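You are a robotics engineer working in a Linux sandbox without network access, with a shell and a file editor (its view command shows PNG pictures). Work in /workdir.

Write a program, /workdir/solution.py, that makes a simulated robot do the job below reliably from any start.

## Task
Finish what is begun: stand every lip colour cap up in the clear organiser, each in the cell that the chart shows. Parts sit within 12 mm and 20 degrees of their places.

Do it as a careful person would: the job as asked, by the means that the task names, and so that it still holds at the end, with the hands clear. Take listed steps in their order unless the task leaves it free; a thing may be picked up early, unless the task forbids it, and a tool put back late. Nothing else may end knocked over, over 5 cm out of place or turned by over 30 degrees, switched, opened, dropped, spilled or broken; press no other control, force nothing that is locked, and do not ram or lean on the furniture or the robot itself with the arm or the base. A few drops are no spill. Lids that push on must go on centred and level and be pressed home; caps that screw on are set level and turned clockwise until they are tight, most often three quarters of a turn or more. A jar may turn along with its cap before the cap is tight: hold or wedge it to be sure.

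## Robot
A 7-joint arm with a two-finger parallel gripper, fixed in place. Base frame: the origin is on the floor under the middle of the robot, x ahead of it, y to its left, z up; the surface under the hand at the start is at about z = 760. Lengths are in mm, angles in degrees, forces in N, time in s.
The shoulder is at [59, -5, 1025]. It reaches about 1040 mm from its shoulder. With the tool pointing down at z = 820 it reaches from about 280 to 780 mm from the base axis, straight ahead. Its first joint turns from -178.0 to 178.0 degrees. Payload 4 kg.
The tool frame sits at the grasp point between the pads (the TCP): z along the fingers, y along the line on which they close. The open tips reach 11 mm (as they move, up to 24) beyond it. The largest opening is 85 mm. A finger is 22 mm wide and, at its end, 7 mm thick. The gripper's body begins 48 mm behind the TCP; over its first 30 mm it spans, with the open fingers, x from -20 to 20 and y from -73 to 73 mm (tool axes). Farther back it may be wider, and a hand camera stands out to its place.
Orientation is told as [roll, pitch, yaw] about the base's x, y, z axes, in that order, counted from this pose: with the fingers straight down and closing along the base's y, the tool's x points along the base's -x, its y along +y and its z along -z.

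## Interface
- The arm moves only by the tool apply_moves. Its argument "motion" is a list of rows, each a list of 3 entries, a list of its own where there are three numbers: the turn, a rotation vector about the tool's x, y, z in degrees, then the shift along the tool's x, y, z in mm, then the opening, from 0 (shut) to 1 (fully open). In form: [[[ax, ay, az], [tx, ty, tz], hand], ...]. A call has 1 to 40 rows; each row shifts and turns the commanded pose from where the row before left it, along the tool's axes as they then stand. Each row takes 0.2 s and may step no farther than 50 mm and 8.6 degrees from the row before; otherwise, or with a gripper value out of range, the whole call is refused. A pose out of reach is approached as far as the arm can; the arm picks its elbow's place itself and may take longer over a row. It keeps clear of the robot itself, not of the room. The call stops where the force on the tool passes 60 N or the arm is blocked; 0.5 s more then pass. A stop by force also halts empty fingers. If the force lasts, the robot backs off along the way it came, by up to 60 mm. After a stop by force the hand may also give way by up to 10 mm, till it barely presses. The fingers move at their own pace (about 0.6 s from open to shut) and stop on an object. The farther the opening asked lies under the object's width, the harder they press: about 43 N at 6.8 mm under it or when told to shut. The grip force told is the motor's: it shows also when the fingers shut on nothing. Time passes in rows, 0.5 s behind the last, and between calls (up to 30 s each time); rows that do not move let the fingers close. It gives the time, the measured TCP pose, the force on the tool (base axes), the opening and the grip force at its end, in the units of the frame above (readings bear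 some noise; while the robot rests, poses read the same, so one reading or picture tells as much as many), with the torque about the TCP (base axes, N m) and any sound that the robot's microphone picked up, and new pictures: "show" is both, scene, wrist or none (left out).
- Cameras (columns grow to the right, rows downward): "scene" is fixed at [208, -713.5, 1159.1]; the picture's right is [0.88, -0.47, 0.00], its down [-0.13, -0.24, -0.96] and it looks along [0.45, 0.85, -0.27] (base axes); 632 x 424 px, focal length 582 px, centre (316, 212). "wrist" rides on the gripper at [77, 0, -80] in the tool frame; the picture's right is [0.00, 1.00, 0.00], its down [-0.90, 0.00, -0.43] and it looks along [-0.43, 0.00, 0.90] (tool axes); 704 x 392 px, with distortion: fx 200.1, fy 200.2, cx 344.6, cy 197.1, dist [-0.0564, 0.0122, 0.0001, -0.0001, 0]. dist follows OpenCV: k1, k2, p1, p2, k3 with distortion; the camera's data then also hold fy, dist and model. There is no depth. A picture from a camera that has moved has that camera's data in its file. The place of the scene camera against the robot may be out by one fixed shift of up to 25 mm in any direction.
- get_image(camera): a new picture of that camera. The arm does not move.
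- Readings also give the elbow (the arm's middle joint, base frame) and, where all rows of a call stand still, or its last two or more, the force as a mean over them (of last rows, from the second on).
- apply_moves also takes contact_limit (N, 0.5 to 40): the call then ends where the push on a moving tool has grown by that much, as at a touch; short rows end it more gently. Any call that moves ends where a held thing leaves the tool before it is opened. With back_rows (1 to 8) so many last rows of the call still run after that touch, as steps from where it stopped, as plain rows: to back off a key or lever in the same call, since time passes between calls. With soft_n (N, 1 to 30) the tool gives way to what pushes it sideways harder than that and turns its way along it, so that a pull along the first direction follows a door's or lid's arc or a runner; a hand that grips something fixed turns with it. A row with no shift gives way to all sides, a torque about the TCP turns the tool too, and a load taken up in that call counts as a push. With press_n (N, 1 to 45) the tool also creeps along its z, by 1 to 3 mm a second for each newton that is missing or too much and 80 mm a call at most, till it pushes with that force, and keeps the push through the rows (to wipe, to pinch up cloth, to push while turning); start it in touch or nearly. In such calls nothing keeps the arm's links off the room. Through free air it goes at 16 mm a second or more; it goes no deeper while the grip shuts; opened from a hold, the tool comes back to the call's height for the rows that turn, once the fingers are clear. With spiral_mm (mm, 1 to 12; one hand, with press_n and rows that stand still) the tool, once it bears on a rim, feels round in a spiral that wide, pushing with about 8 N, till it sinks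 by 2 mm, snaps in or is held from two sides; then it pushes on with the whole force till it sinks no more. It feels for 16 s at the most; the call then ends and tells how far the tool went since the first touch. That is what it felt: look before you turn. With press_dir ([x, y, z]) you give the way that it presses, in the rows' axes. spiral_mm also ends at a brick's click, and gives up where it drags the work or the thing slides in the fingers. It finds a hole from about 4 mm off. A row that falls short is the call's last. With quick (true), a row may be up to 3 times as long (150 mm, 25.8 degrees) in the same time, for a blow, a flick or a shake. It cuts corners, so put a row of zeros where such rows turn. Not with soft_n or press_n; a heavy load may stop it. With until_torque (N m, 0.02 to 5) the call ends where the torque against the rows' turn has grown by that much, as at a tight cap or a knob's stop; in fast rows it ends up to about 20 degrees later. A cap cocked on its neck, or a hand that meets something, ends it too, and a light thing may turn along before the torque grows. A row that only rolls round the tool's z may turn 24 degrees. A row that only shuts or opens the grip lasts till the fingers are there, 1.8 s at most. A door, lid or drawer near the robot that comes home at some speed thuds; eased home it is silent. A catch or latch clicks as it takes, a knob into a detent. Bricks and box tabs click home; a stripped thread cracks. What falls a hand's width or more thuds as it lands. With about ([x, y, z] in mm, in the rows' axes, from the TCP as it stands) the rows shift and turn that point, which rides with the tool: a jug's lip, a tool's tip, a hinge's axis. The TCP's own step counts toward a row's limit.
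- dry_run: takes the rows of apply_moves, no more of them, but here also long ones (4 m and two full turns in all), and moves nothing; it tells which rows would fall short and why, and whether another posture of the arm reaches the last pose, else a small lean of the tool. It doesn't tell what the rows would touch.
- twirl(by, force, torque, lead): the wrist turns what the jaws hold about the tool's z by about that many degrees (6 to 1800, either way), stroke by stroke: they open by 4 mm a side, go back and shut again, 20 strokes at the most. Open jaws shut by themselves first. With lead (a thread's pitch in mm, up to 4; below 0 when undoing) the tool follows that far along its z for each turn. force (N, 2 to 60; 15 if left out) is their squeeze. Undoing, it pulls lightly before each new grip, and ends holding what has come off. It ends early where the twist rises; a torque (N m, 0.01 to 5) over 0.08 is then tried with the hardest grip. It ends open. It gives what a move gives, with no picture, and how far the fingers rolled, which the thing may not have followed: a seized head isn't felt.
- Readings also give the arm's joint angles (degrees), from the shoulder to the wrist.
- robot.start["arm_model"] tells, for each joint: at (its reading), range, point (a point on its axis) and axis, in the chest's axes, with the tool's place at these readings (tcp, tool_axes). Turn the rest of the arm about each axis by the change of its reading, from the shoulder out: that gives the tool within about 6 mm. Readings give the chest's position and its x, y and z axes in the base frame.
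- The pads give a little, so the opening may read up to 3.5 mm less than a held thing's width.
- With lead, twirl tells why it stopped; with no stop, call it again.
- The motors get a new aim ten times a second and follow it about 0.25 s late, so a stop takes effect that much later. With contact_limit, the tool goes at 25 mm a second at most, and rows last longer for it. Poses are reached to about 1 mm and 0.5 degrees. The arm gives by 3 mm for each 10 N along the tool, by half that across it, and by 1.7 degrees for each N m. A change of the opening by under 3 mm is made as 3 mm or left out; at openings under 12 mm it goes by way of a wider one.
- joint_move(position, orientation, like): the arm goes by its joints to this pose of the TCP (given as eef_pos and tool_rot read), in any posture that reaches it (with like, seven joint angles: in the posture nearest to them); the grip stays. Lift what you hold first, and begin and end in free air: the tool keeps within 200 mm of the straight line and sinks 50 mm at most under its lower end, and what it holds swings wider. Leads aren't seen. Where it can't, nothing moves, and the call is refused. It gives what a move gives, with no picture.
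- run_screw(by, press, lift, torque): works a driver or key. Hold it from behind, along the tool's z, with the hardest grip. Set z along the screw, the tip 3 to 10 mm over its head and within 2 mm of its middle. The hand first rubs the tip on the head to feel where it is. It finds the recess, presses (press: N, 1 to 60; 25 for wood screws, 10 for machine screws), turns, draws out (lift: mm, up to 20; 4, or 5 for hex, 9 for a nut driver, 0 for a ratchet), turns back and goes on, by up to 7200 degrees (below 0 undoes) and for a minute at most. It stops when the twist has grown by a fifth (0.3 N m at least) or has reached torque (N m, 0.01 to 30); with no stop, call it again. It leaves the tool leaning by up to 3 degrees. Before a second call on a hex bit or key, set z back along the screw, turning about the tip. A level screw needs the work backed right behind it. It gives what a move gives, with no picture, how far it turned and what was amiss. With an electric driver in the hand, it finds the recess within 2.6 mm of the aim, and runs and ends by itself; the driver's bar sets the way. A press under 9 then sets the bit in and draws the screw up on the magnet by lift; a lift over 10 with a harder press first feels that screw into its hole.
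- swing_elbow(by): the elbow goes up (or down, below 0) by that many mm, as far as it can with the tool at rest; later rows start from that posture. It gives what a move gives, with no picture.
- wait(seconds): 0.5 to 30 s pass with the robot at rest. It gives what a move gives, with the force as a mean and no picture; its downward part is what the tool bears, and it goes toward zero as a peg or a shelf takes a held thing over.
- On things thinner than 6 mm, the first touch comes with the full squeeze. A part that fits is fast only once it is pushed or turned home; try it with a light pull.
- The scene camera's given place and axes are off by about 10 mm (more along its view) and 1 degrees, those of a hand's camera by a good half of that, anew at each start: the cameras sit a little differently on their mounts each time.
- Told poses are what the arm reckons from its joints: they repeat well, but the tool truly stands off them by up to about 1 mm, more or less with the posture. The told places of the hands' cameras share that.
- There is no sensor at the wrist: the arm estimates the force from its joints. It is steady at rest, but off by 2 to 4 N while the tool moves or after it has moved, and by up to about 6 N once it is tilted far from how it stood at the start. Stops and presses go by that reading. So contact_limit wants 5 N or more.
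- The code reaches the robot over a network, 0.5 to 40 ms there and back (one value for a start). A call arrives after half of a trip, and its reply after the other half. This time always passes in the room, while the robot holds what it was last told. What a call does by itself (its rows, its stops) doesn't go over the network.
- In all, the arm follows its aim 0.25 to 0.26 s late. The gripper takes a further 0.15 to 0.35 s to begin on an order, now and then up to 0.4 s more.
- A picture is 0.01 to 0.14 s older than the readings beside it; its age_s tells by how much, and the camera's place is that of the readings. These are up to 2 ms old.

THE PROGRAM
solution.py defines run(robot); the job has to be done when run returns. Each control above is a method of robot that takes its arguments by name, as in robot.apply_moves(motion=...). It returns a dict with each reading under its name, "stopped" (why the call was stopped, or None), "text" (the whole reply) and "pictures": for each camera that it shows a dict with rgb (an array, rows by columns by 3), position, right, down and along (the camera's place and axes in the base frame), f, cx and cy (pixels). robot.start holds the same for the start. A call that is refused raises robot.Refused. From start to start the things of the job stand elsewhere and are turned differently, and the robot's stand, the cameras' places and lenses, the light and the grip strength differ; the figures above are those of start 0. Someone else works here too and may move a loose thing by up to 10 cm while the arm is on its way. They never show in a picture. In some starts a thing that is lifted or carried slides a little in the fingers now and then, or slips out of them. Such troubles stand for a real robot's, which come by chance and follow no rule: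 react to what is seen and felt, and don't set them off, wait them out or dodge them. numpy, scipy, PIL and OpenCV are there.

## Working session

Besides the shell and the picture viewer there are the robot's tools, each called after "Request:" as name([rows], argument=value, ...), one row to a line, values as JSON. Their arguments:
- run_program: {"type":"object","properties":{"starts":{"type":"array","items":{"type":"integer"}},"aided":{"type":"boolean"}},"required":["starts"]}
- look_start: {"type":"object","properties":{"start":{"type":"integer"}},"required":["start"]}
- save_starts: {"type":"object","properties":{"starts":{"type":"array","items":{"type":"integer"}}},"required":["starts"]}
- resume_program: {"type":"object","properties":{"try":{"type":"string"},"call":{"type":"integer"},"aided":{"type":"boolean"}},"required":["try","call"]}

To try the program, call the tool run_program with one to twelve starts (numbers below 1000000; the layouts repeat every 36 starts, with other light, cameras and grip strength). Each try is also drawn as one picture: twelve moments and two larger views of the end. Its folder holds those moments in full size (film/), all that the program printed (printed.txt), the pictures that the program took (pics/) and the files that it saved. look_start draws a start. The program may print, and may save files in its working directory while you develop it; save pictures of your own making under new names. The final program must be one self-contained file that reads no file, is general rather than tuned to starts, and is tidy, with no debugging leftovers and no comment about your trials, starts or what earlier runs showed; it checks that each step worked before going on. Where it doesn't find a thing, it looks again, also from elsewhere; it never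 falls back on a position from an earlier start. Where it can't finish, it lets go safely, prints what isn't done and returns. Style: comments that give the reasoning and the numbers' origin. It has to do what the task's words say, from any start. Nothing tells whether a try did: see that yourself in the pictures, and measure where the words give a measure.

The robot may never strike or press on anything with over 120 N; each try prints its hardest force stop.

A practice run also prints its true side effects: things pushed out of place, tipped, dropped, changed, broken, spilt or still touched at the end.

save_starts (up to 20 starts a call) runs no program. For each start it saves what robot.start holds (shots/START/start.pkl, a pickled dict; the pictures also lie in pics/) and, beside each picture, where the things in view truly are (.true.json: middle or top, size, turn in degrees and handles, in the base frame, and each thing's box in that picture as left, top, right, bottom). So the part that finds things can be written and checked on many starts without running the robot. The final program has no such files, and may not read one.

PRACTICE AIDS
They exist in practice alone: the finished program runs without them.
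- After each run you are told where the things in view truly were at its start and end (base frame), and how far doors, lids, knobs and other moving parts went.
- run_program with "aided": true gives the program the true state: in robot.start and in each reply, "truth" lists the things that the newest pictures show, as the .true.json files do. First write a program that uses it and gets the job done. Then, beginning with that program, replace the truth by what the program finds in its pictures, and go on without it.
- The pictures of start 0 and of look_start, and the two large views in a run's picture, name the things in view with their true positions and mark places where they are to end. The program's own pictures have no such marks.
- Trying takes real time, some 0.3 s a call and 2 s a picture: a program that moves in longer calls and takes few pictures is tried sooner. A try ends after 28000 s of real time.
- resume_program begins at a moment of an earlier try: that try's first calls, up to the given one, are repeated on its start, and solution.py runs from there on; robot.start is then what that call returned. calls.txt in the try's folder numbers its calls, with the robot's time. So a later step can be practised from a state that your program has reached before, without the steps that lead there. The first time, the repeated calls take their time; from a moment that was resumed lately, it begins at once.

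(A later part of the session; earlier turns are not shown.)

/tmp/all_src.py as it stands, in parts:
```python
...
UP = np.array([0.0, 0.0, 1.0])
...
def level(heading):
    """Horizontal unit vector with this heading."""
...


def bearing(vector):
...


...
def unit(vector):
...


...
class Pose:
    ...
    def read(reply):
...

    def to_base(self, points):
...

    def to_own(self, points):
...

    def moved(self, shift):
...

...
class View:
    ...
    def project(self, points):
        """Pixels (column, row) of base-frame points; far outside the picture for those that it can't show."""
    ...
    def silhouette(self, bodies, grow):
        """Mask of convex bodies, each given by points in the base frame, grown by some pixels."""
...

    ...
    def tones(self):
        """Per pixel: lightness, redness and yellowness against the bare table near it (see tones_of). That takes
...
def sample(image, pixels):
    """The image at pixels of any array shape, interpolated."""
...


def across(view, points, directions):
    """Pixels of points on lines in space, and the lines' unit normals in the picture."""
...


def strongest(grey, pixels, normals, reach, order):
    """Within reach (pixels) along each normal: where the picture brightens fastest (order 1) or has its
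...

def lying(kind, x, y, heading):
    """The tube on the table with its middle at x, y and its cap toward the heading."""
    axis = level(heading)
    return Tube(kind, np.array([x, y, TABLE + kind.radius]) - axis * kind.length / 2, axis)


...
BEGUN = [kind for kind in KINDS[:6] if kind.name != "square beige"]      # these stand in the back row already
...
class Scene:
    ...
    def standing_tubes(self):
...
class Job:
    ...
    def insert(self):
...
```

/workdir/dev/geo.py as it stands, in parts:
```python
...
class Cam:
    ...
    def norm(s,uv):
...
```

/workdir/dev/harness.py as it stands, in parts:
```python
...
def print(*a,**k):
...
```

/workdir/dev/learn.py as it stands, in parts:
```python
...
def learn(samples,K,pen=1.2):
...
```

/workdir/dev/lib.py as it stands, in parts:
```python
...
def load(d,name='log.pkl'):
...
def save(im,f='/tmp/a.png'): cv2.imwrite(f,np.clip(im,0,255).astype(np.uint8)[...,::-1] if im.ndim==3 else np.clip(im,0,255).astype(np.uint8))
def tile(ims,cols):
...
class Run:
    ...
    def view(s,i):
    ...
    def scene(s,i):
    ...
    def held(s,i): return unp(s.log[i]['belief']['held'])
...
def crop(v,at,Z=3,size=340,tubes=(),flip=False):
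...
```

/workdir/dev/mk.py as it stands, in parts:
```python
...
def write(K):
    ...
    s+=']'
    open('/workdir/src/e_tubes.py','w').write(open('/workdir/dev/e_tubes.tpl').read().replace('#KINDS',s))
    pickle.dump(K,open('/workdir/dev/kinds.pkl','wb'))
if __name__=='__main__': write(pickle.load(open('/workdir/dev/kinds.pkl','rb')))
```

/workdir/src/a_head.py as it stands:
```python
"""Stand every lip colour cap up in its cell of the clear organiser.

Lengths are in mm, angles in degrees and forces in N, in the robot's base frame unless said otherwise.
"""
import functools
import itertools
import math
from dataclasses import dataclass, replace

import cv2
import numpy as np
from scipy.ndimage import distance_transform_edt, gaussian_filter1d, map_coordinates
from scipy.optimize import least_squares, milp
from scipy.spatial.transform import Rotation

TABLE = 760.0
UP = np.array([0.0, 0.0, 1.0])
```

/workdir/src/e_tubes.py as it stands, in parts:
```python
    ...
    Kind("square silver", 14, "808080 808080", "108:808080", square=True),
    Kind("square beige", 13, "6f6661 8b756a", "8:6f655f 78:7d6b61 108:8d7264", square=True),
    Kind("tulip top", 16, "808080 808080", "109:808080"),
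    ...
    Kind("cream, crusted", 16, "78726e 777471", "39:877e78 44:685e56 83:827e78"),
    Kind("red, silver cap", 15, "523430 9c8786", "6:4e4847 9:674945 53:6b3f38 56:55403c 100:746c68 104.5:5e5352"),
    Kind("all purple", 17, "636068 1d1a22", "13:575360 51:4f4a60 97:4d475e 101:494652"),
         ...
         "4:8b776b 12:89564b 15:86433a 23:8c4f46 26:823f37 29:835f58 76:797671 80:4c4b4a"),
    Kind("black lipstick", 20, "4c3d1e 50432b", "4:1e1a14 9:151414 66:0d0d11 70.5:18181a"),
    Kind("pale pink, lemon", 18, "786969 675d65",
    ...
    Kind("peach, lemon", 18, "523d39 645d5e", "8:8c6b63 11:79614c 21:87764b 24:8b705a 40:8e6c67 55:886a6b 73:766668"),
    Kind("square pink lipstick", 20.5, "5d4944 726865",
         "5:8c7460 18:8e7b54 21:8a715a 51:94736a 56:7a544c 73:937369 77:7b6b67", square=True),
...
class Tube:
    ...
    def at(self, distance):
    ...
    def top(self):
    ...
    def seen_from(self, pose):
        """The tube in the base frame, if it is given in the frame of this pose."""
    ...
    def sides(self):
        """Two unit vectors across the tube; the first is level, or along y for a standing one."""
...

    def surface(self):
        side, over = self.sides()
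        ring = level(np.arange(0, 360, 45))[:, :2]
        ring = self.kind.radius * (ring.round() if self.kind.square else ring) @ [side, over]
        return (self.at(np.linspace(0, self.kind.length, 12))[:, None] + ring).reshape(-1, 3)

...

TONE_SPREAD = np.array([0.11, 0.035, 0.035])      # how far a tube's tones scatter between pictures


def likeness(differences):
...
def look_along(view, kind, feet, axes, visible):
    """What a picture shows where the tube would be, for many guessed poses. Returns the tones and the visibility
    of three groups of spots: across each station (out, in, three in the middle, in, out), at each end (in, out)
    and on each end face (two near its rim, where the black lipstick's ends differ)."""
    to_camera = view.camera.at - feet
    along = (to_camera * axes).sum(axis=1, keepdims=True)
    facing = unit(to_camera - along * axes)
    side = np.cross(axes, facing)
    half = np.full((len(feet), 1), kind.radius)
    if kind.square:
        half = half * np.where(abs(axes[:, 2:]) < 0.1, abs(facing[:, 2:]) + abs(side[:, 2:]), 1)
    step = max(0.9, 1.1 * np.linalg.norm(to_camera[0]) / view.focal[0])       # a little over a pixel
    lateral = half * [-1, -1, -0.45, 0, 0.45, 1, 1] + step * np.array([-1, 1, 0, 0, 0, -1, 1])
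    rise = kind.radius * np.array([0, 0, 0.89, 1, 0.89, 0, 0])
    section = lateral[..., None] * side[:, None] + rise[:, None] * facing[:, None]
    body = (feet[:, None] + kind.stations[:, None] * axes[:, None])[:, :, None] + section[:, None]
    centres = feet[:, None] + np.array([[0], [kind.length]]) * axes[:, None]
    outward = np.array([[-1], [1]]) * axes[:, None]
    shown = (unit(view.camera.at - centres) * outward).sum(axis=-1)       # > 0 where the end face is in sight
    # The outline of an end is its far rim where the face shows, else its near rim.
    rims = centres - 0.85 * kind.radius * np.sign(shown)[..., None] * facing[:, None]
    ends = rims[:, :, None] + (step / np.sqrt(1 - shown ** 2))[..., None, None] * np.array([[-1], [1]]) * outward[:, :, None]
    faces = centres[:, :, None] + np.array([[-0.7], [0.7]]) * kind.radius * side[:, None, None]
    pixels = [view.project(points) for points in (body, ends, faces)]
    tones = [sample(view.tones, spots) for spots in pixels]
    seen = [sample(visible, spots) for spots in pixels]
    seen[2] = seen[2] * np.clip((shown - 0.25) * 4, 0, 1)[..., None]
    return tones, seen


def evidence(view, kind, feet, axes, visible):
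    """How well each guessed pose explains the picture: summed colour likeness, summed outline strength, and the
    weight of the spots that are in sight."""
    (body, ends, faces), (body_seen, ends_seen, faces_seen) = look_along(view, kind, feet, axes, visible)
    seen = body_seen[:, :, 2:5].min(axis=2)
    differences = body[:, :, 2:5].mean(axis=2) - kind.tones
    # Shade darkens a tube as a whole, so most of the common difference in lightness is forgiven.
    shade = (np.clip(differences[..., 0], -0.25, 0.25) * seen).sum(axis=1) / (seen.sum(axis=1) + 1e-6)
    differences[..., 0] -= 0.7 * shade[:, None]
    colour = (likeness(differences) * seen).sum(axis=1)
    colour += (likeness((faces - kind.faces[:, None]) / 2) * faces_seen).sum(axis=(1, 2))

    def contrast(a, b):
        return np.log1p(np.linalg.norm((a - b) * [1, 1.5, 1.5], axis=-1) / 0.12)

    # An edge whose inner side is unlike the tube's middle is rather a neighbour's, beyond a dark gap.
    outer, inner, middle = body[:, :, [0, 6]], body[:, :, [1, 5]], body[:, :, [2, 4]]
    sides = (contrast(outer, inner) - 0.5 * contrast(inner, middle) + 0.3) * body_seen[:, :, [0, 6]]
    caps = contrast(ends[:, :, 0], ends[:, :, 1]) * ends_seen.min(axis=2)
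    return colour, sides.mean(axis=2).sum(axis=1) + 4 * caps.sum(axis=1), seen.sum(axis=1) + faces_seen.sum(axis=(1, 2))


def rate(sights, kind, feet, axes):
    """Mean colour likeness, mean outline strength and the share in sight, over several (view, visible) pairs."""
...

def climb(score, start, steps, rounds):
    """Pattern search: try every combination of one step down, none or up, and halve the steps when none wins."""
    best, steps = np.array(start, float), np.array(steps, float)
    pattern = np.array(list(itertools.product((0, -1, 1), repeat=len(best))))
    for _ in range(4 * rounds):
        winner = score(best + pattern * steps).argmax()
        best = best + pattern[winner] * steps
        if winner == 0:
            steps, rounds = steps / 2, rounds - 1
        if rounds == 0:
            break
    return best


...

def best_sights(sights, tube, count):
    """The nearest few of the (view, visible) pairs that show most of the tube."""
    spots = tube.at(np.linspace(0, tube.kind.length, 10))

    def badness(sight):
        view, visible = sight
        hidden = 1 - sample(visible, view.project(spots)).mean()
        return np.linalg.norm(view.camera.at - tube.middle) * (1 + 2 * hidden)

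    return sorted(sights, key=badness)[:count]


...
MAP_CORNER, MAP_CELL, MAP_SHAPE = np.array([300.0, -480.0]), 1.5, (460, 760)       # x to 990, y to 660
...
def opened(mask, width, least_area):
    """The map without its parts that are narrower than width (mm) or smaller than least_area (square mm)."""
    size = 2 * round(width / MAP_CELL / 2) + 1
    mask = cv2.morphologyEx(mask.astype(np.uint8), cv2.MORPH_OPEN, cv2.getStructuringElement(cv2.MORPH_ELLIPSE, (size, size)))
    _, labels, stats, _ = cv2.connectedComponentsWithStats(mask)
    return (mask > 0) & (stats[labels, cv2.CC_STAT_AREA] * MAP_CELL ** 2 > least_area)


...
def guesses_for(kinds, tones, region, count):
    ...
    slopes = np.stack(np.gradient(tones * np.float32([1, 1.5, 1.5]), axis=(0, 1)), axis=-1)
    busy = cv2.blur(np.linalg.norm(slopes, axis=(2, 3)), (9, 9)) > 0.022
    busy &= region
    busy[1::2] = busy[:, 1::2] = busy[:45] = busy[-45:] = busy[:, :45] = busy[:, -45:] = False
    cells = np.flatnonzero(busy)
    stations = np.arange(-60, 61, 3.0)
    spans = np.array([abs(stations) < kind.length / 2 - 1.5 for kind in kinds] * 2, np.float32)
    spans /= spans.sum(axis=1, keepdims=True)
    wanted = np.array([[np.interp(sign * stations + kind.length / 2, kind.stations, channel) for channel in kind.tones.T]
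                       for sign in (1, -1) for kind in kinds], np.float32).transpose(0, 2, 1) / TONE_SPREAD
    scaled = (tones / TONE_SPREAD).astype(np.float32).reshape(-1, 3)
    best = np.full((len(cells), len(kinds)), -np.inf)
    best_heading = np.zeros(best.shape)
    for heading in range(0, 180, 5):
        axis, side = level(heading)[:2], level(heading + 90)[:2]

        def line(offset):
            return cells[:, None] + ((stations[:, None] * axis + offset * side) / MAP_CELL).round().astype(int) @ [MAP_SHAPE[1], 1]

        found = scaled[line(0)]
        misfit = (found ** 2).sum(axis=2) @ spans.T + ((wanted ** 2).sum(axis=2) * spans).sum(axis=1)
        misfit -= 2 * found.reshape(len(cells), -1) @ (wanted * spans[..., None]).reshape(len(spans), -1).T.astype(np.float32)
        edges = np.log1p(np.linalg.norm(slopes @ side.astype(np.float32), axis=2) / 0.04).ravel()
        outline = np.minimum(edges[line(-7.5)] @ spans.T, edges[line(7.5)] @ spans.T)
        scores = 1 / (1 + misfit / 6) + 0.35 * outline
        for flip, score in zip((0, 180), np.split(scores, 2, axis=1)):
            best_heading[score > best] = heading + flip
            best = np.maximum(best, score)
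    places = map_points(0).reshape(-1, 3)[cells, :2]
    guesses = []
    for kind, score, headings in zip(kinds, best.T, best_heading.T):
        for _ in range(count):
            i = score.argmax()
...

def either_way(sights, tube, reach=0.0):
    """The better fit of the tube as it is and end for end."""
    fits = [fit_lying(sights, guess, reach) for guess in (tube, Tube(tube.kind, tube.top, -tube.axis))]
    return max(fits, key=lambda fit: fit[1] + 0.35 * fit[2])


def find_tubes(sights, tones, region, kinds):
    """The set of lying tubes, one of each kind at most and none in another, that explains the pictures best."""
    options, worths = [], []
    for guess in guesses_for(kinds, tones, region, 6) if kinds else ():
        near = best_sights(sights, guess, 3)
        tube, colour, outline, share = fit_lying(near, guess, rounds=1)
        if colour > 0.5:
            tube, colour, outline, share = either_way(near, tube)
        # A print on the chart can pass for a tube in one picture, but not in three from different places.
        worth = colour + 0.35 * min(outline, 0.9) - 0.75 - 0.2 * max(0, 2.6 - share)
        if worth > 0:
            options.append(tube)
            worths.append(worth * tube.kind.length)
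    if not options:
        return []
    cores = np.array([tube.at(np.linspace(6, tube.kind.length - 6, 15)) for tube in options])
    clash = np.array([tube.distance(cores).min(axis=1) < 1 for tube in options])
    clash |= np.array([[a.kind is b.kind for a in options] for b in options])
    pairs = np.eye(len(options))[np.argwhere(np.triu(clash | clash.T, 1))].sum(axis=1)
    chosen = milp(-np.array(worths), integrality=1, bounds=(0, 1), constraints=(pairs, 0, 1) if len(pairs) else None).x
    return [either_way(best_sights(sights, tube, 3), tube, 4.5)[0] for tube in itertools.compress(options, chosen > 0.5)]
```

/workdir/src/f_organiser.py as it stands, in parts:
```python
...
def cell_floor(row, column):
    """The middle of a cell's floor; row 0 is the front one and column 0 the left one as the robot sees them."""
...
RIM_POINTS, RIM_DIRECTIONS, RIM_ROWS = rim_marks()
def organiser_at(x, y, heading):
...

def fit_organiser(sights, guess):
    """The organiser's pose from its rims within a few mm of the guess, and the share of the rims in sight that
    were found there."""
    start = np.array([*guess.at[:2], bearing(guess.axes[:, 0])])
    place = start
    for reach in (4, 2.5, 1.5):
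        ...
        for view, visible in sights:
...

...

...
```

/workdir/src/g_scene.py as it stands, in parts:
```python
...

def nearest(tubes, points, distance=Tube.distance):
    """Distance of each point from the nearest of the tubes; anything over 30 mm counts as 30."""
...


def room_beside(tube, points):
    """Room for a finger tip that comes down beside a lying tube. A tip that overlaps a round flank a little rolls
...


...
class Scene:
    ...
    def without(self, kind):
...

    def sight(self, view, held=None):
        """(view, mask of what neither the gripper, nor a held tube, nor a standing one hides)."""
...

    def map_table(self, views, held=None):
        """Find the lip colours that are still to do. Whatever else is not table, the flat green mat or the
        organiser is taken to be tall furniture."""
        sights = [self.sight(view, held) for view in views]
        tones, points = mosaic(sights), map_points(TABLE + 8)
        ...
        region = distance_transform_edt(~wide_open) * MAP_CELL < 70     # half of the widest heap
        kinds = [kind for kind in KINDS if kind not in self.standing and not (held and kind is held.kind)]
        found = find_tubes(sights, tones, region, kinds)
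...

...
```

View /tmp/a.png

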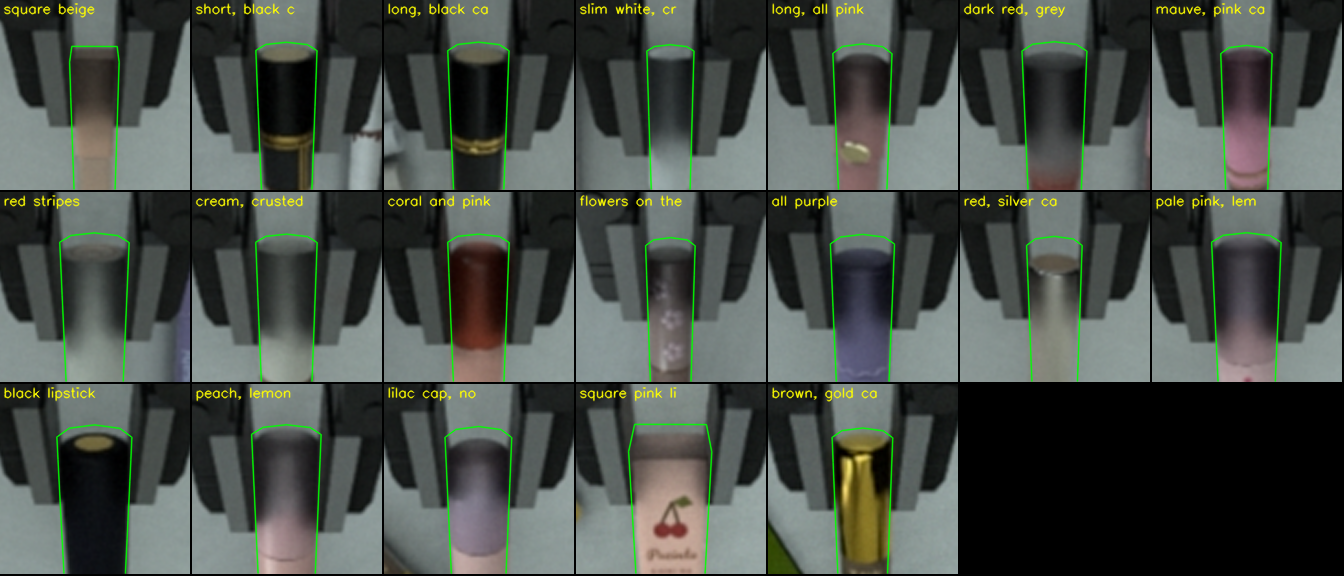

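```bash
cd /workdir; cp -r src /tmp/src_v015; cp dev/e_tubes.tpl dev/kinds.pkl /tmp/src_v015/; python - <<'E'
import re
p='dev/e_tubes.tpl'; s=open(p).read()
a=s.index('def climb('); b=s.index('def best_sights(')
s=s[:a]+'''class Match(NamedTuple):
    """A fitted tube with its rating."""
    tube: Tube
    colour: float
    outline: float
    share: float

    @property
    def score(self):
        return self.colour + OUTLINE_WEIGHT * self.outline


def fit(sights, kind, poses, guesses, steps, rounds=3, pull=0.0):
    """Pattern search from the best of the guesses, which poses() turns into feet and axes: try every combination of
    one step down, none or up, and halve the steps when none wins. Straying from zero costs pull for each unit."""

    def best_of(guesses):
        colour, outline, _ = rate(sights, kind, *poses(guesses))
        return (colour + OUTLINE_WEIGHT * outline - pull * np.linalg.norm(guesses, axis=1)).argmax()

    guesses = np.array(list(guesses), float)
    best, steps = guesses[best_of(guesses)], np.array(steps, float)
    pattern = np.array(list(itertools.product((0, -1, 1), repeat=len(best))))
    for _ in range(4 * rounds):
        winner = best_of(best + pattern * steps)
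        best = best + pattern[winner] * steps
        if winner == 0:
            steps, rounds = steps / 2, rounds - 1
        if rounds == 0:
            break
    feet, axes = poses(best[None])
    return Match(Tube(kind, feet[0], axes[0]), *(value[0] for value in rate(sights, kind, feet, axes)))


def fit_lying(sights, tube, reach=0.0, rounds=3):
    """The lying tube's best pose within about reach of this one."""
    kind, heading, side = tube.kind, bearing(tube.axis), tube.sides()[0]

    def poses(guesses):     # along, across, turn
        axes = level(heading + guesses[:, 2])
        return tube.middle + guesses[:, :1] * tube.axis + guesses[:, 1:2] * side - axes * kind.length / 2, axes

    count = int(reach / 1.5)
    shifts = 1.5 * np.arange(-count, count + 1)
    guesses = itertools.product(shifts[count % 2::2], shifts, (-6, -3, 0, 3, 6) if count else (0,))
    return fit(sights, kind, poses, guesses, (1.6, 1.2, 1.6), rounds)


def either_way(sights, tube, reach=0.0):
    """The better fit of the lying tube as it is and end for end."""
    return max((fit_lying(sights, guess, reach) for guess in (tube, Tube(tube.kind, tube.top, -tube.axis))),
               key=lambda match: match.score)


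def fit_upright(sights, tube):
    """The best pose of a tube that stands in a cell, or leans in it as far as the walls allow."""

    def poses(guesses):     # lean toward x and toward y, about a point 12 mm up, and a shift of the whole
        axes = unit(np.c_[np.tan(np.radians(guesses[:, :2])), np.ones(len(guesses))])
        return tube.at(12) - 12 * axes + np.clip(guesses[:, 2:], -4, 4) @ np.eye(3)[:2], axes

    leans = np.arange(-24, 25, 4) * min(1, (24 - tube.kind.width) / 10)
    return fit(sights, tube.kind, poses, itertools.product(leans, leans, [0], [0]), (2, 2, 1.5, 1.5), 2, pull=0.004)


def fit_held(view, held):
    """The best pose of a tube that is held by its cap and may have turned between the pads. The cap's first
    30 mm lie in the fingers' deep shade, and are left out."""
    tube, length = held.seen_from(view.tool), held.kind.length
    shaded = view.silhouette([tube.surface(length - 30)], grow=1)
    side = view.tool.axes[:, 1]

    def poses(guesses):     # droop and skew
        droop, skew = np.tan(np.radians(guesses)).T
        axes = unit(tube.axis + np.outer(droop, np.cross(side, tube.axis)) + np.outer(skew, side))
        return tube.at(length - 8) - (length - 8) * axes, axes

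    guesses = itertools.product(range(-39, 40, 3), range(-14, 15, 2))
    return fit([(view, view.open_sky * ~shaded)], held.kind, poses, guesses, (1.5, 1), pull=0.004)


'''+s[b:]
a=s.index('def either_way(sights, tube, reach=0.0):\n    """The better fit of the tube as'); b=s.index('def find_tubes(')
s=s[:a]+s[b:]
s=s.replace('''    def surface(self):
        side, over = self.sides()''','''    def surface(self, start=0.0):
        """Points on its flank, from this far over the foot to the top."""
        side, over = self.sides()''').replace("np.linspace(0, self.kind.length, 12))[:, None] + ring","np.linspace(start, self.kind.length, 12))[:, None] + ring")
s=s.replace('''scatter between pictures
''','''scatter between pictures
OUTLINE_WEIGHT = 0.35       # makes a clear outline, about 1.5 strong, count half as much as perfect colours
''')
s=s.replace("scores = 1 / (1 + misfit / 6) + 0.35 * outline","scores = 1 / (1 + misfit / 6) + OUTLINE_WEIGHT * outline").replace("colour + 0.35 * min(outline, 0.9)","colour + OUTLINE_WEIGHT * min(outline, 0.9)")
s=s.replace('''    ends = rims[:, :, None] + (step / np.sqrt(1 - shown ** 2))[..., None, None] * np.array([[-1], [1]]) * outward[:, :, None]
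''','''    stride = (step / np.sqrt(1.01 - shown ** 2))[..., None] * outward
    ends = np.stack([rims - stride, rims + stride], axis=2)
''')
s=s.replace('''    return colour, sides.mean(axis=2).sum(axis=1) + 4 * caps.sum(axis=1), seen.sum(axis=1) + faces_seen.sum(axis=(1, 2))
''','''    outline = sides.mean(axis=2).sum(axis=1) + 4 * caps.sum(axis=1)
    return colour, outline, seen.sum(axis=1) + faces_seen.sum(axis=(1, 2))
''')
s=s.replace('''    mask = cv2.morphologyEx(mask.astype(np.uint8), cv2.MORPH_OPEN, cv2.getStructuringElement(cv2.MORPH_ELLIPSE, (size, size)))
''','''    disc = cv2.getStructuringElement(cv2.MORPH_ELLIPSE, (size, size))
    mask = cv2.morphologyEx(mask.astype(np.uint8), cv2.MORPH_OPEN, disc)
''')
s=s.replace('''    wanted = np.array([[np.interp(sign * stations + kind.length / 2, kind.stations, channel) for channel in kind.tones.T]
                       for sign in (1, -1) for kind in kinds], np.float32).transpose(0, 2, 1) / TONE_SPREAD
''','''    wanted = np.array([[np.interp(sign * stations + kind.length / 2, kind.stations, tone) for tone in kind.tones.T]
                       for sign in (1, -1) for kind in kinds], np.float32).transpose(0, 2, 1) / TONE_SPREAD
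    weighted = (wanted * spans[..., None]).reshape(len(spans), -1).T.astype(np.float32)
''')
s=s.replace('''            return cells[:, None] + ((stations[:, None] * axis + offset * side) / MAP_CELL).round().astype(int) @ [MAP_SHAPE[1], 1]
''','''            steps = ((stations[:, None] * axis + offset * side) / MAP_CELL).round().astype(int)
            return cells[:, None] + steps @ [MAP_SHAPE[1], 1]
''')
s=s.replace("@ (wanted * spans[..., None]).reshape(len(spans), -1).T.astype(np.float32)\n        edges","@ weighted\n        edges")
s=s.replace('''    chosen = milp(-np.array(worths), integrality=1, bounds=(0, 1), constraints=(pairs, 0, 1) if len(pairs) else None).x
    return [either_way(best_sights(sights, tube, 3), tube, 4.5)[0] for tube in itertools.compress(options, chosen > 0.5)]''','''    chosen = milp(-np.array(worths), integrality=1, bounds=(0, 1), constraints=(pairs, 0, 1) if len(pairs) else None).x
    return [either_way(best_sights(sights, tube, 4), tube, 4.5).tube
            for tube in itertools.compress(options, chosen > 0.5)]''')
open(p,'w').write(s)
p='src/a_head.py'; s=open(p).read(); s=s.replace("from dataclasses import dataclass, replace\n","from dataclasses import dataclass, replace\nfrom typing import NamedTuple\n"); open(p,'w').write(s)
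import sys; sys.path.insert(0,'dev'); import mk,pickle
K=pickle.load(open('dev/kinds.pkl','rb'))
def upd(n,w=None,f=None,b=None): o=K[n]; K[n]=(w or o[0],f or o[1],b or o[2],o[3])
upd('square beige',12); upd('square pink lipstick',20); upd('black lipstick',f='5c4c24 1a1a1a')
upd('red, silver cap',b=K['red, silver cap'][2].replace('100:746c68 104.5:5e5352','102:746c68'))
mk.write(K)
E
awk 'length>120{print FILENAME": "FNR}' src/*.py
cat > /tmp/t.py <<'E'
exec(open('/workdir/dev/learn.py').read())
import collections
Sm=collections.defaultdict(list); ims=[]
for d in ['015_start100','015_start101','015_start13','013_start1','013_start13','013_start19']:
    R=Run(d); i=[i for i,n,a,r in R.ev if n=='seating'][0]
    for j in (i,next(p for p in R.pics if p>i)):
        v=R.view(j); S=R.scene(j+1)
        for k in BEGUN: Sm[k.name].append((S.standing[k].seen_from(S.organiser),[(v,v.open_sky)]))
    if len(ims)<3: ims.append(crop(v,S.organiser.to_base(np.array([37,0,95.])),2,460,[(t,(0,255,0)) for t in S.standing_tubes()],True))
learn(Sm,pickle.load(open('/workdir/dev/kinds.pkl','rb')),2.0); save(tile(ims,3))
E
python /tmp/t.py; grep -A12 "^KINDS" src/e_tubes.py | cut -c1-130
```

```text
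src/h_grips.py: 158
src/j_job.py: 161
KINDS = [
    Kind("square silver", 14, "808080 808080", "108:808080", square=True),
    Kind("square beige", 12, "6f6661 8b756a", "8:6f655f 78:7d6b61 108:8d7264", square=True),
    Kind("tulip top", 16, "808080 808080", "109:808080"),
    Kind("slim red", 12, "808080 808080", "116:808080"),
    Kind("slim black", 12, "808080 808080", "116:808080"),
    Kind("all orange", 16, "808080 808080", "117:808080"),
    Kind("slim white, crusted", 12.5, "777676 848486", "55:817f80 60:585352 102.5:808082"),
    Kind("long, all pink", 16, "442f2c 685b5a", "4:665a5a 75:785657 79:654c4a 86:81695c 104:7a5c5b 108:6c5a59"),
    Kind("short, black cap", 16, "403c3c 29292a",
         "4:413b3b 7:4e3a3a 25:663f40 44:654344 48:4a3b34 61:2d2923 67:4c422e 70:28251f 86:242425"),
    Kind("long, black cap", 16, "5f5d5d 2a292a",
         "4:5d5a59 7:594847 56:623e3b 59:573d39 62:47392e 75:302a21 80:524731 83:2d291f 101:201f20"),Traceback (most recent call last):
  File "/tmp/t.py", line 5, in <module>
    R=Run(d); i=[i for i,n,a,r in R.ev if n=='seating'][0]
                ~~~~~~~~~~~~~~~~~~~~~~~~~~~~~~~~~~~~~~~^^^
IndexError: list index out of range
```

View /tmp/a.png

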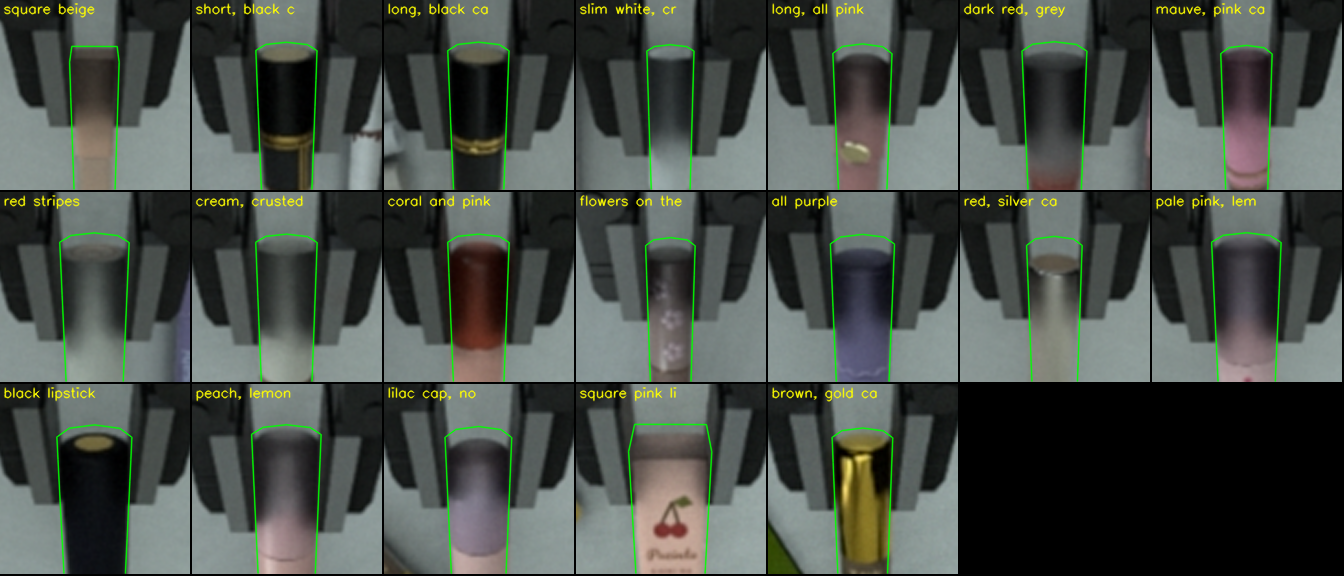

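```bash
cd /workdir; sed -i "s/R=Run(d); i=\[i for i,n,a,r in R.ev if n=='seating'\]\[0\]/R=Run(d); i=([i for i,n,a,r in R.ev if n=='seating']+[0])[0]\n    if not i: continue/" /tmp/t.py; python /tmp/t.py; grep -A12 "^KINDS" src/e_tubes.py | cut -c1-130
```

```text
square silver 10 0 10 [0.04 0.01 0.  ]
tulip top 10 0 10 [0.04 0.01 0.01]
slim red 10 0 8 [0.04 0.02 0.01]
slim black 10 0 5 [0.05 0.02 0.01]
all orange 10 0 1 [0.08 0.01 0.01]
KINDS = [
    Kind("square silver", 14, "737371 7d776a", "65:7d7c7a 72:7f6f6b 85:86827f 92:80726e 108:898785", square=True),
    Kind("square beige", 12, "6f6661 8b756a", "8:6f655f 78:7d6b61 108:8d7264", square=True),
    Kind("tulip top", 16, "747274 877c70", "5:706d6f 24:5c565a 57:595057 74:645a5d 109:908276"),
    Kind("slim red", 12, "4f3c3d 882215",
         "14:4f3637 21:634c4d 46:502928 63:4c201f 68:583431 76:451e1d 79:611d18 88:841b10 116:981f11"),
    Kind("slim black", 12, "59585a 121313", "20:484749 47:221f1e 65:1d1717 69:383231 79:201919 116:0d0d0d"),
    Kind("all orange", 16, "79726f 886c49", "12:776c68 23:7c6a63 27:6b4e3d 66:744f39 79:6b4d3c 117:7f6545"),
    Kind("slim white, crusted", 12.5, "777676 848486", "55:817f80 60:585352 102.5:808082"),
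    Kind("long, all pink", 16, "442f2c 685b5a", "4:665a5a 75:785657 79:654c4a 86:81695c 104:7a5c5b 108:6c5a59"),
    Kind("short, black cap", 16, "403c3c 29292a",
         "4:413b3b 7:4e3a3a 25:663f40 44:654344 48:4a3b34 61:2d2923 67:4c422e 70:28251f 86:242425"),
    Kind("long, black cap", 16, "5f5d5d 2a292a",
```

View /tmp/a.png

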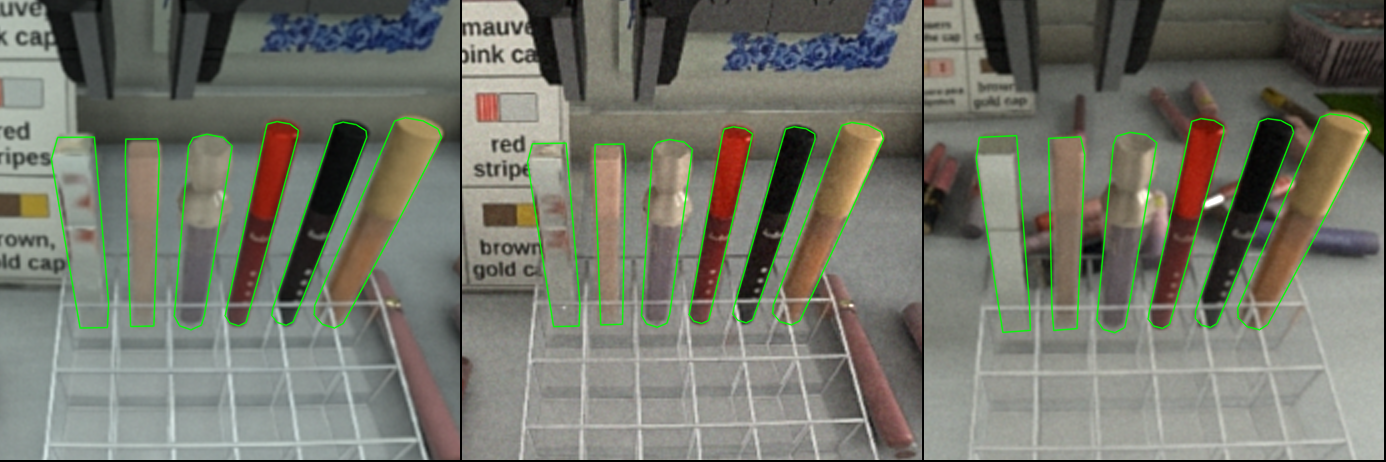

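```bash
cd /workdir; python - <<'E'
p='src/f_organiser.py'; s=open(p).read()
a=s.index('def fit_organiser(')
s=s[:a]+'''def rims_in_sight(view, visible, organiser, standing):
    """Which marks are near enough to show, and behind neither the hand nor a standing tube."""
    to_eye = organiser.to_own(view.camera.at) - RIM_POINTS
    rays = RIM_POINTS + np.arange(4, 140, 6.0)[:, None, None] * unit(to_eye)
    return ((np.linalg.norm(to_eye, axis=1) < 330) & (nearest(standing, rays).min(axis=0) > 1.5)
            & (sample(visible, view.project(organiser.to_base(RIM_POINTS))) > 0.99))


def fit_organiser(sights, guess, standing):
    """The organiser's pose from its rims within a few mm of the guess, and the share of the rims in sight that
    were found there. The standing tubes are given in its own frame."""
    start = np.array([*guess.at[:2], bearing(guess.axes[:, 0])])
    place, seen = start, [rims_in_sight(view, visible, guess, standing) for view, visible in sights]
    for reach in (4, 2.5, 1.5):
        organiser, matches, in_sight = organiser_at(*place), [], 0
        for (view, _), marks in zip(sights, seen):
            pixels, normals = across(view, organiser.to_base(RIM_POINTS), RIM_DIRECTIONS @ organiser.axes.T)
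            found, strength = strongest(view.grey, pixels, normals, reach, order=2)
            flanks = [sample(view.tones[..., 0], found + side * normals) for side in (-2.5, 2.5)]
            marks = marks & (abs(flanks[0] - flanks[1]) < 0.2)      # an edge behind a rim would draw it aside
            good = marks & (strength > 0.015 * sample(view.grey, pixels))
            matches.append((view, RIM_POINTS[good], found[good], normals[good]))
            in_sight += marks.sum()

        def misfit(place):      # the tail is a weak pull toward the guess, for when few rims show
            organiser = organiser_at(*place)
            gaps = [((view.project(organiser.to_base(points)) - found) * normals).sum(axis=1)
                    for view, points, found, normals in matches]
            return np.concatenate(gaps + [0.3 * (place - start)])

        place = least_squares(misfit, place, loss="cauchy", f_scale=0.5).x
    return organiser_at(*place), (abs(misfit(place)[:-3]) < 0.8).sum() / max(in_sight, 30)
'''
open(p,'w').write(s)
p='src/g_scene.py'; s=open(p).read()
a=s.index('def nearest('); b=s.index('def room_beside(')
near=s[a:b]; s=s[:a]+s[b:]
a=s.index('    def sight('); b=s.index('    def map_table(')
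s=s[:a]+'''    def sight(self, view, within=math.inf):
        """(view, mask of what is hidden neither by the gripper nor by a tube that stands within this level distance
        of the camera)."""
        tubes = [tube for tube in self.standing_tubes() if math.dist(tube.top[:2], view.camera.at[:2]) < within]
        return view, view.open_sky * ~view.silhouette([tube.surface() for tube in tubes], grow=2)

    def find_upright(self, views, kind, cell):
        """How well a tube of this kind standing in this cell explains the views."""
        tube = Tube(kind, cell_floor(*cell), UP).seen_from(self.organiser)
        others = self.without(kind)
        return fit_upright([others.sight(view, math.dist(tube.top[:2], view.camera.at[:2])) for view in views], tube)

'''+s[b:]
s=s.replace("def map_table(self, views, held=None):","def map_table(self, views):").replace("[self.sight(view, held) for view in views]","[self.sight(view) for view in views]").replace("if kind not in self.standing and not (held and kind is held.kind)]","if kind not in self.standing]")
open(p,'w').write(s)
p='dev/e_tubes.tpl'; s=open(p).read(); s=s.replace("def lying(kind, x, y, heading):",near+"def lying(kind, x, y, heading):"); open(p,'w').write(s)
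E
python dev/mk.py; cat > /tmp/t.py <<'E'
exec(open('/workdir/dev/lib.py').read())
for d in sys.argv[1:]:
    R=Run(d); print(d)
    for i,n,a,r in [e for e in R.ev if e[1]=='fit_organiser' and e[0]<715]:
        if 'belief' not in R.log[i]: continue
        S=R.scene(i); h=R.held(i); ctx=R.log[i]['belief']['ctx']; V=[R.view(j) for j in range(i-6,i+1)] if ctx[-1]=='Job.survey' else [R.view(i)]
        if a[1].at[0]!=S.organiser.at[0]: continue
        s=[(v,v.open_sky*~v.silhouette([h.seen_from(v.tool).surface()] if h else [],2)) for v in V]; st=list(S.standing.values())
        o,sh=fit_organiser(s,S.organiser,st)
        neg=[fit_organiser(s,S.organiser.moved(np.array(m)),st)[1] for m in([12,0,0],[0,12,0],[25,0,0],[0,25,0],[-37,37,0],[-60,-60,0])]
        if len(st)>11 or len(V)>1: print(i,len(V),len(st),'old %.2f new %.2f'%(r[1],sh),(o.at-r[0].at)[:2].round(1),'%.1f'%(bearing(o.axes[:,0])-bearing(r[0].axes[:,0])),np.array(neg))
E
OMP_NUM_THREADS=1 python /tmp/t.py 015_start100 015_start101
```

```text
015_start100
91 7 6 old 0.80 new 0.86 [-0.  0.] 0.0 [0.36 0.38 0.31 0.69 0.18 0.22]
317 1 12 old 1.00 new 0.97 [ 0. -0.] -0.0 [0.39 0.47 0.19 0.81 0.18 0.21]
334 1 13 old 0.97 new 0.96 [-0.  0.] 0.0 [0.5  0.53 0.21 0.77 0.11 0.21]
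364 1 14 old 0.91 new 0.88 [-0. -0.] 0.0 [0.42 0.46 0.19 0.74 0.16 0.15]
379 1 15 old 0.99 new 0.93 [ 0. -0.] -0.0 [0.43 0.47 0.2  0.73 0.19 0.16]
396 1 16 old 0.95 new 0.89 [ 0. -0.] 0.0 [0.37 0.44 0.25 0.69 0.17 0.15]
426 1 17 old 0.95 new 0.90 [-0.  0.] 0.0 [0.36 0.48 0.28 0.7  0.19 0.16]
455 1 18 old 0.86 new 0.91 [-0.1 -0. ] 0.0 [0.29 0.48 0.22 0.71 0.11 0.06]
487 1 19 old 0.97 new 0.95 [-0.   0.2] -0.0 [0.41 0.49 0.23 0.65 0.07 0.05]
520 1 20 old 0.93 new 0.88 [ 0. -0.] -0.0 [0.38 0.6  0.26 0.66 0.05 0.04]
537 1 21 old 0.67 new 0.90 [-0.1  0.1] 0.1 [0.41 0.53 0.19 0.57 0.13 0.05]
565 1 22 old 0.60 new 0.90 [-0.1  0. ] 0.0 [0.37 0.51 0.34 0.62 0.1  0.03]
593 1 23 old 0.30 new 0.91 [ 0.  -0.1] -0.0 [0.38 0.56 0.43 0.63 0.14 0.02]
604 7 23 old 0.32 new 0.46 [-0.1 -0.1] 0.1 [0.33 0.31 0.4  0.22 0.12 0.07]
613 7 23 old 0.35 new 0.52 [-0.  0.] -0.0 [0.39 0.34 0.44 0.33 0.1  0.07]
622 7 23 old 0.40 new 0.60 [ 0.1 -0.1] -0.0 [0.3  0.3  0.41 0.3  0.11 0.07]
631 7 23 old 0.34 new 0.49 [-0.1 -0.1] 0.1 [0.28 0.31 0.46 0.22 0.13 0.07]
015_start101
342 1 12 old 1.00 new 0.98 [0. 0.] 0.0 [0.41 0.6  0.34 0.85 0.43 0.21]
360 7 13 old 0.67 new 0.79 [ 0.1 -0. ] -0.0 [0.38 0.49 0.46 0.66 0.3  0.2 ]
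380 7 13 old 0.79 new 0.85 [0.1 0. ] 0.1 [0.46 0.5  0.43 0.71 0.26 0.26]
404 1 13 old 1.00 new 0.99 [-0.   0.1] 0.0 [0.39 0.59 0.33 0.83 0.28 0.21]
450 1 14 old 0.97 new 0.86 [ 0.  -0.1] -0.1 [0.46 0.54 0.33 0.73 0.23 0.2 ]
467 1 15 old 0.98 new 0.81 [ 0. -0.] -0.1 [0.41 0.52 0.35 0.68 0.21 0.22]
495 1 16 old 0.96 new 0.89 [ 0. -0.] -0.0 [0.59 0.57 0.37 0.71 0.28 0.18]
511 1 17 old 0.95 new 0.87 [-0.  0.] -0.0 [0.44 0.61 0.33 0.73 0.29 0.22]
540 1 18 old 0.97 new 0.96 [0. 0.] -0.0 [0.62 0.59 0.5  0.76 0.23 0.34]
555 1 19 old 0.80 new 0.87 [-0.1  0.2] 0.1 [0.41 0.57 0.3  0.63 0.18 0.24]
601 1 20 old 0.80 new 0.90 [-0. -0.] -0.1 [0.38 0.73 0.41 0.67 0.35 0.26]
629 1 21 old 0.60 new 0.95 [-0.   0.2] 0.1 [0.5  0.59 0.33 0.62 0.36 0.23]
645 1 22 old 0.37 new 0.89 [-0.2  0.3] 0.2 [0.46 0.67 0.33 0.56 0.32 0.21]
656 7 22 old 0.51 new 0.69 [-0.3  0.2] 0.3 [0.34 0.41 0.5  0.41 0.23 0.18]
673 1 22 old 0.43 new 0.92 [ 0.1 -0. ] -0.1 [0.37 0.73 0.53 0.66 0.25 0.24]
703 1 23 old 0.23 new 0.83 [ 0.4 -0.1] -0.3 [0.46 0.56 0.57 0.6  0.17 0.17]
714 7 23 old 0.45 new 0.59 [-0.7 -0.3] 0.5 [0.42 0.49 0.42 0.37 0.29 0.22]
```

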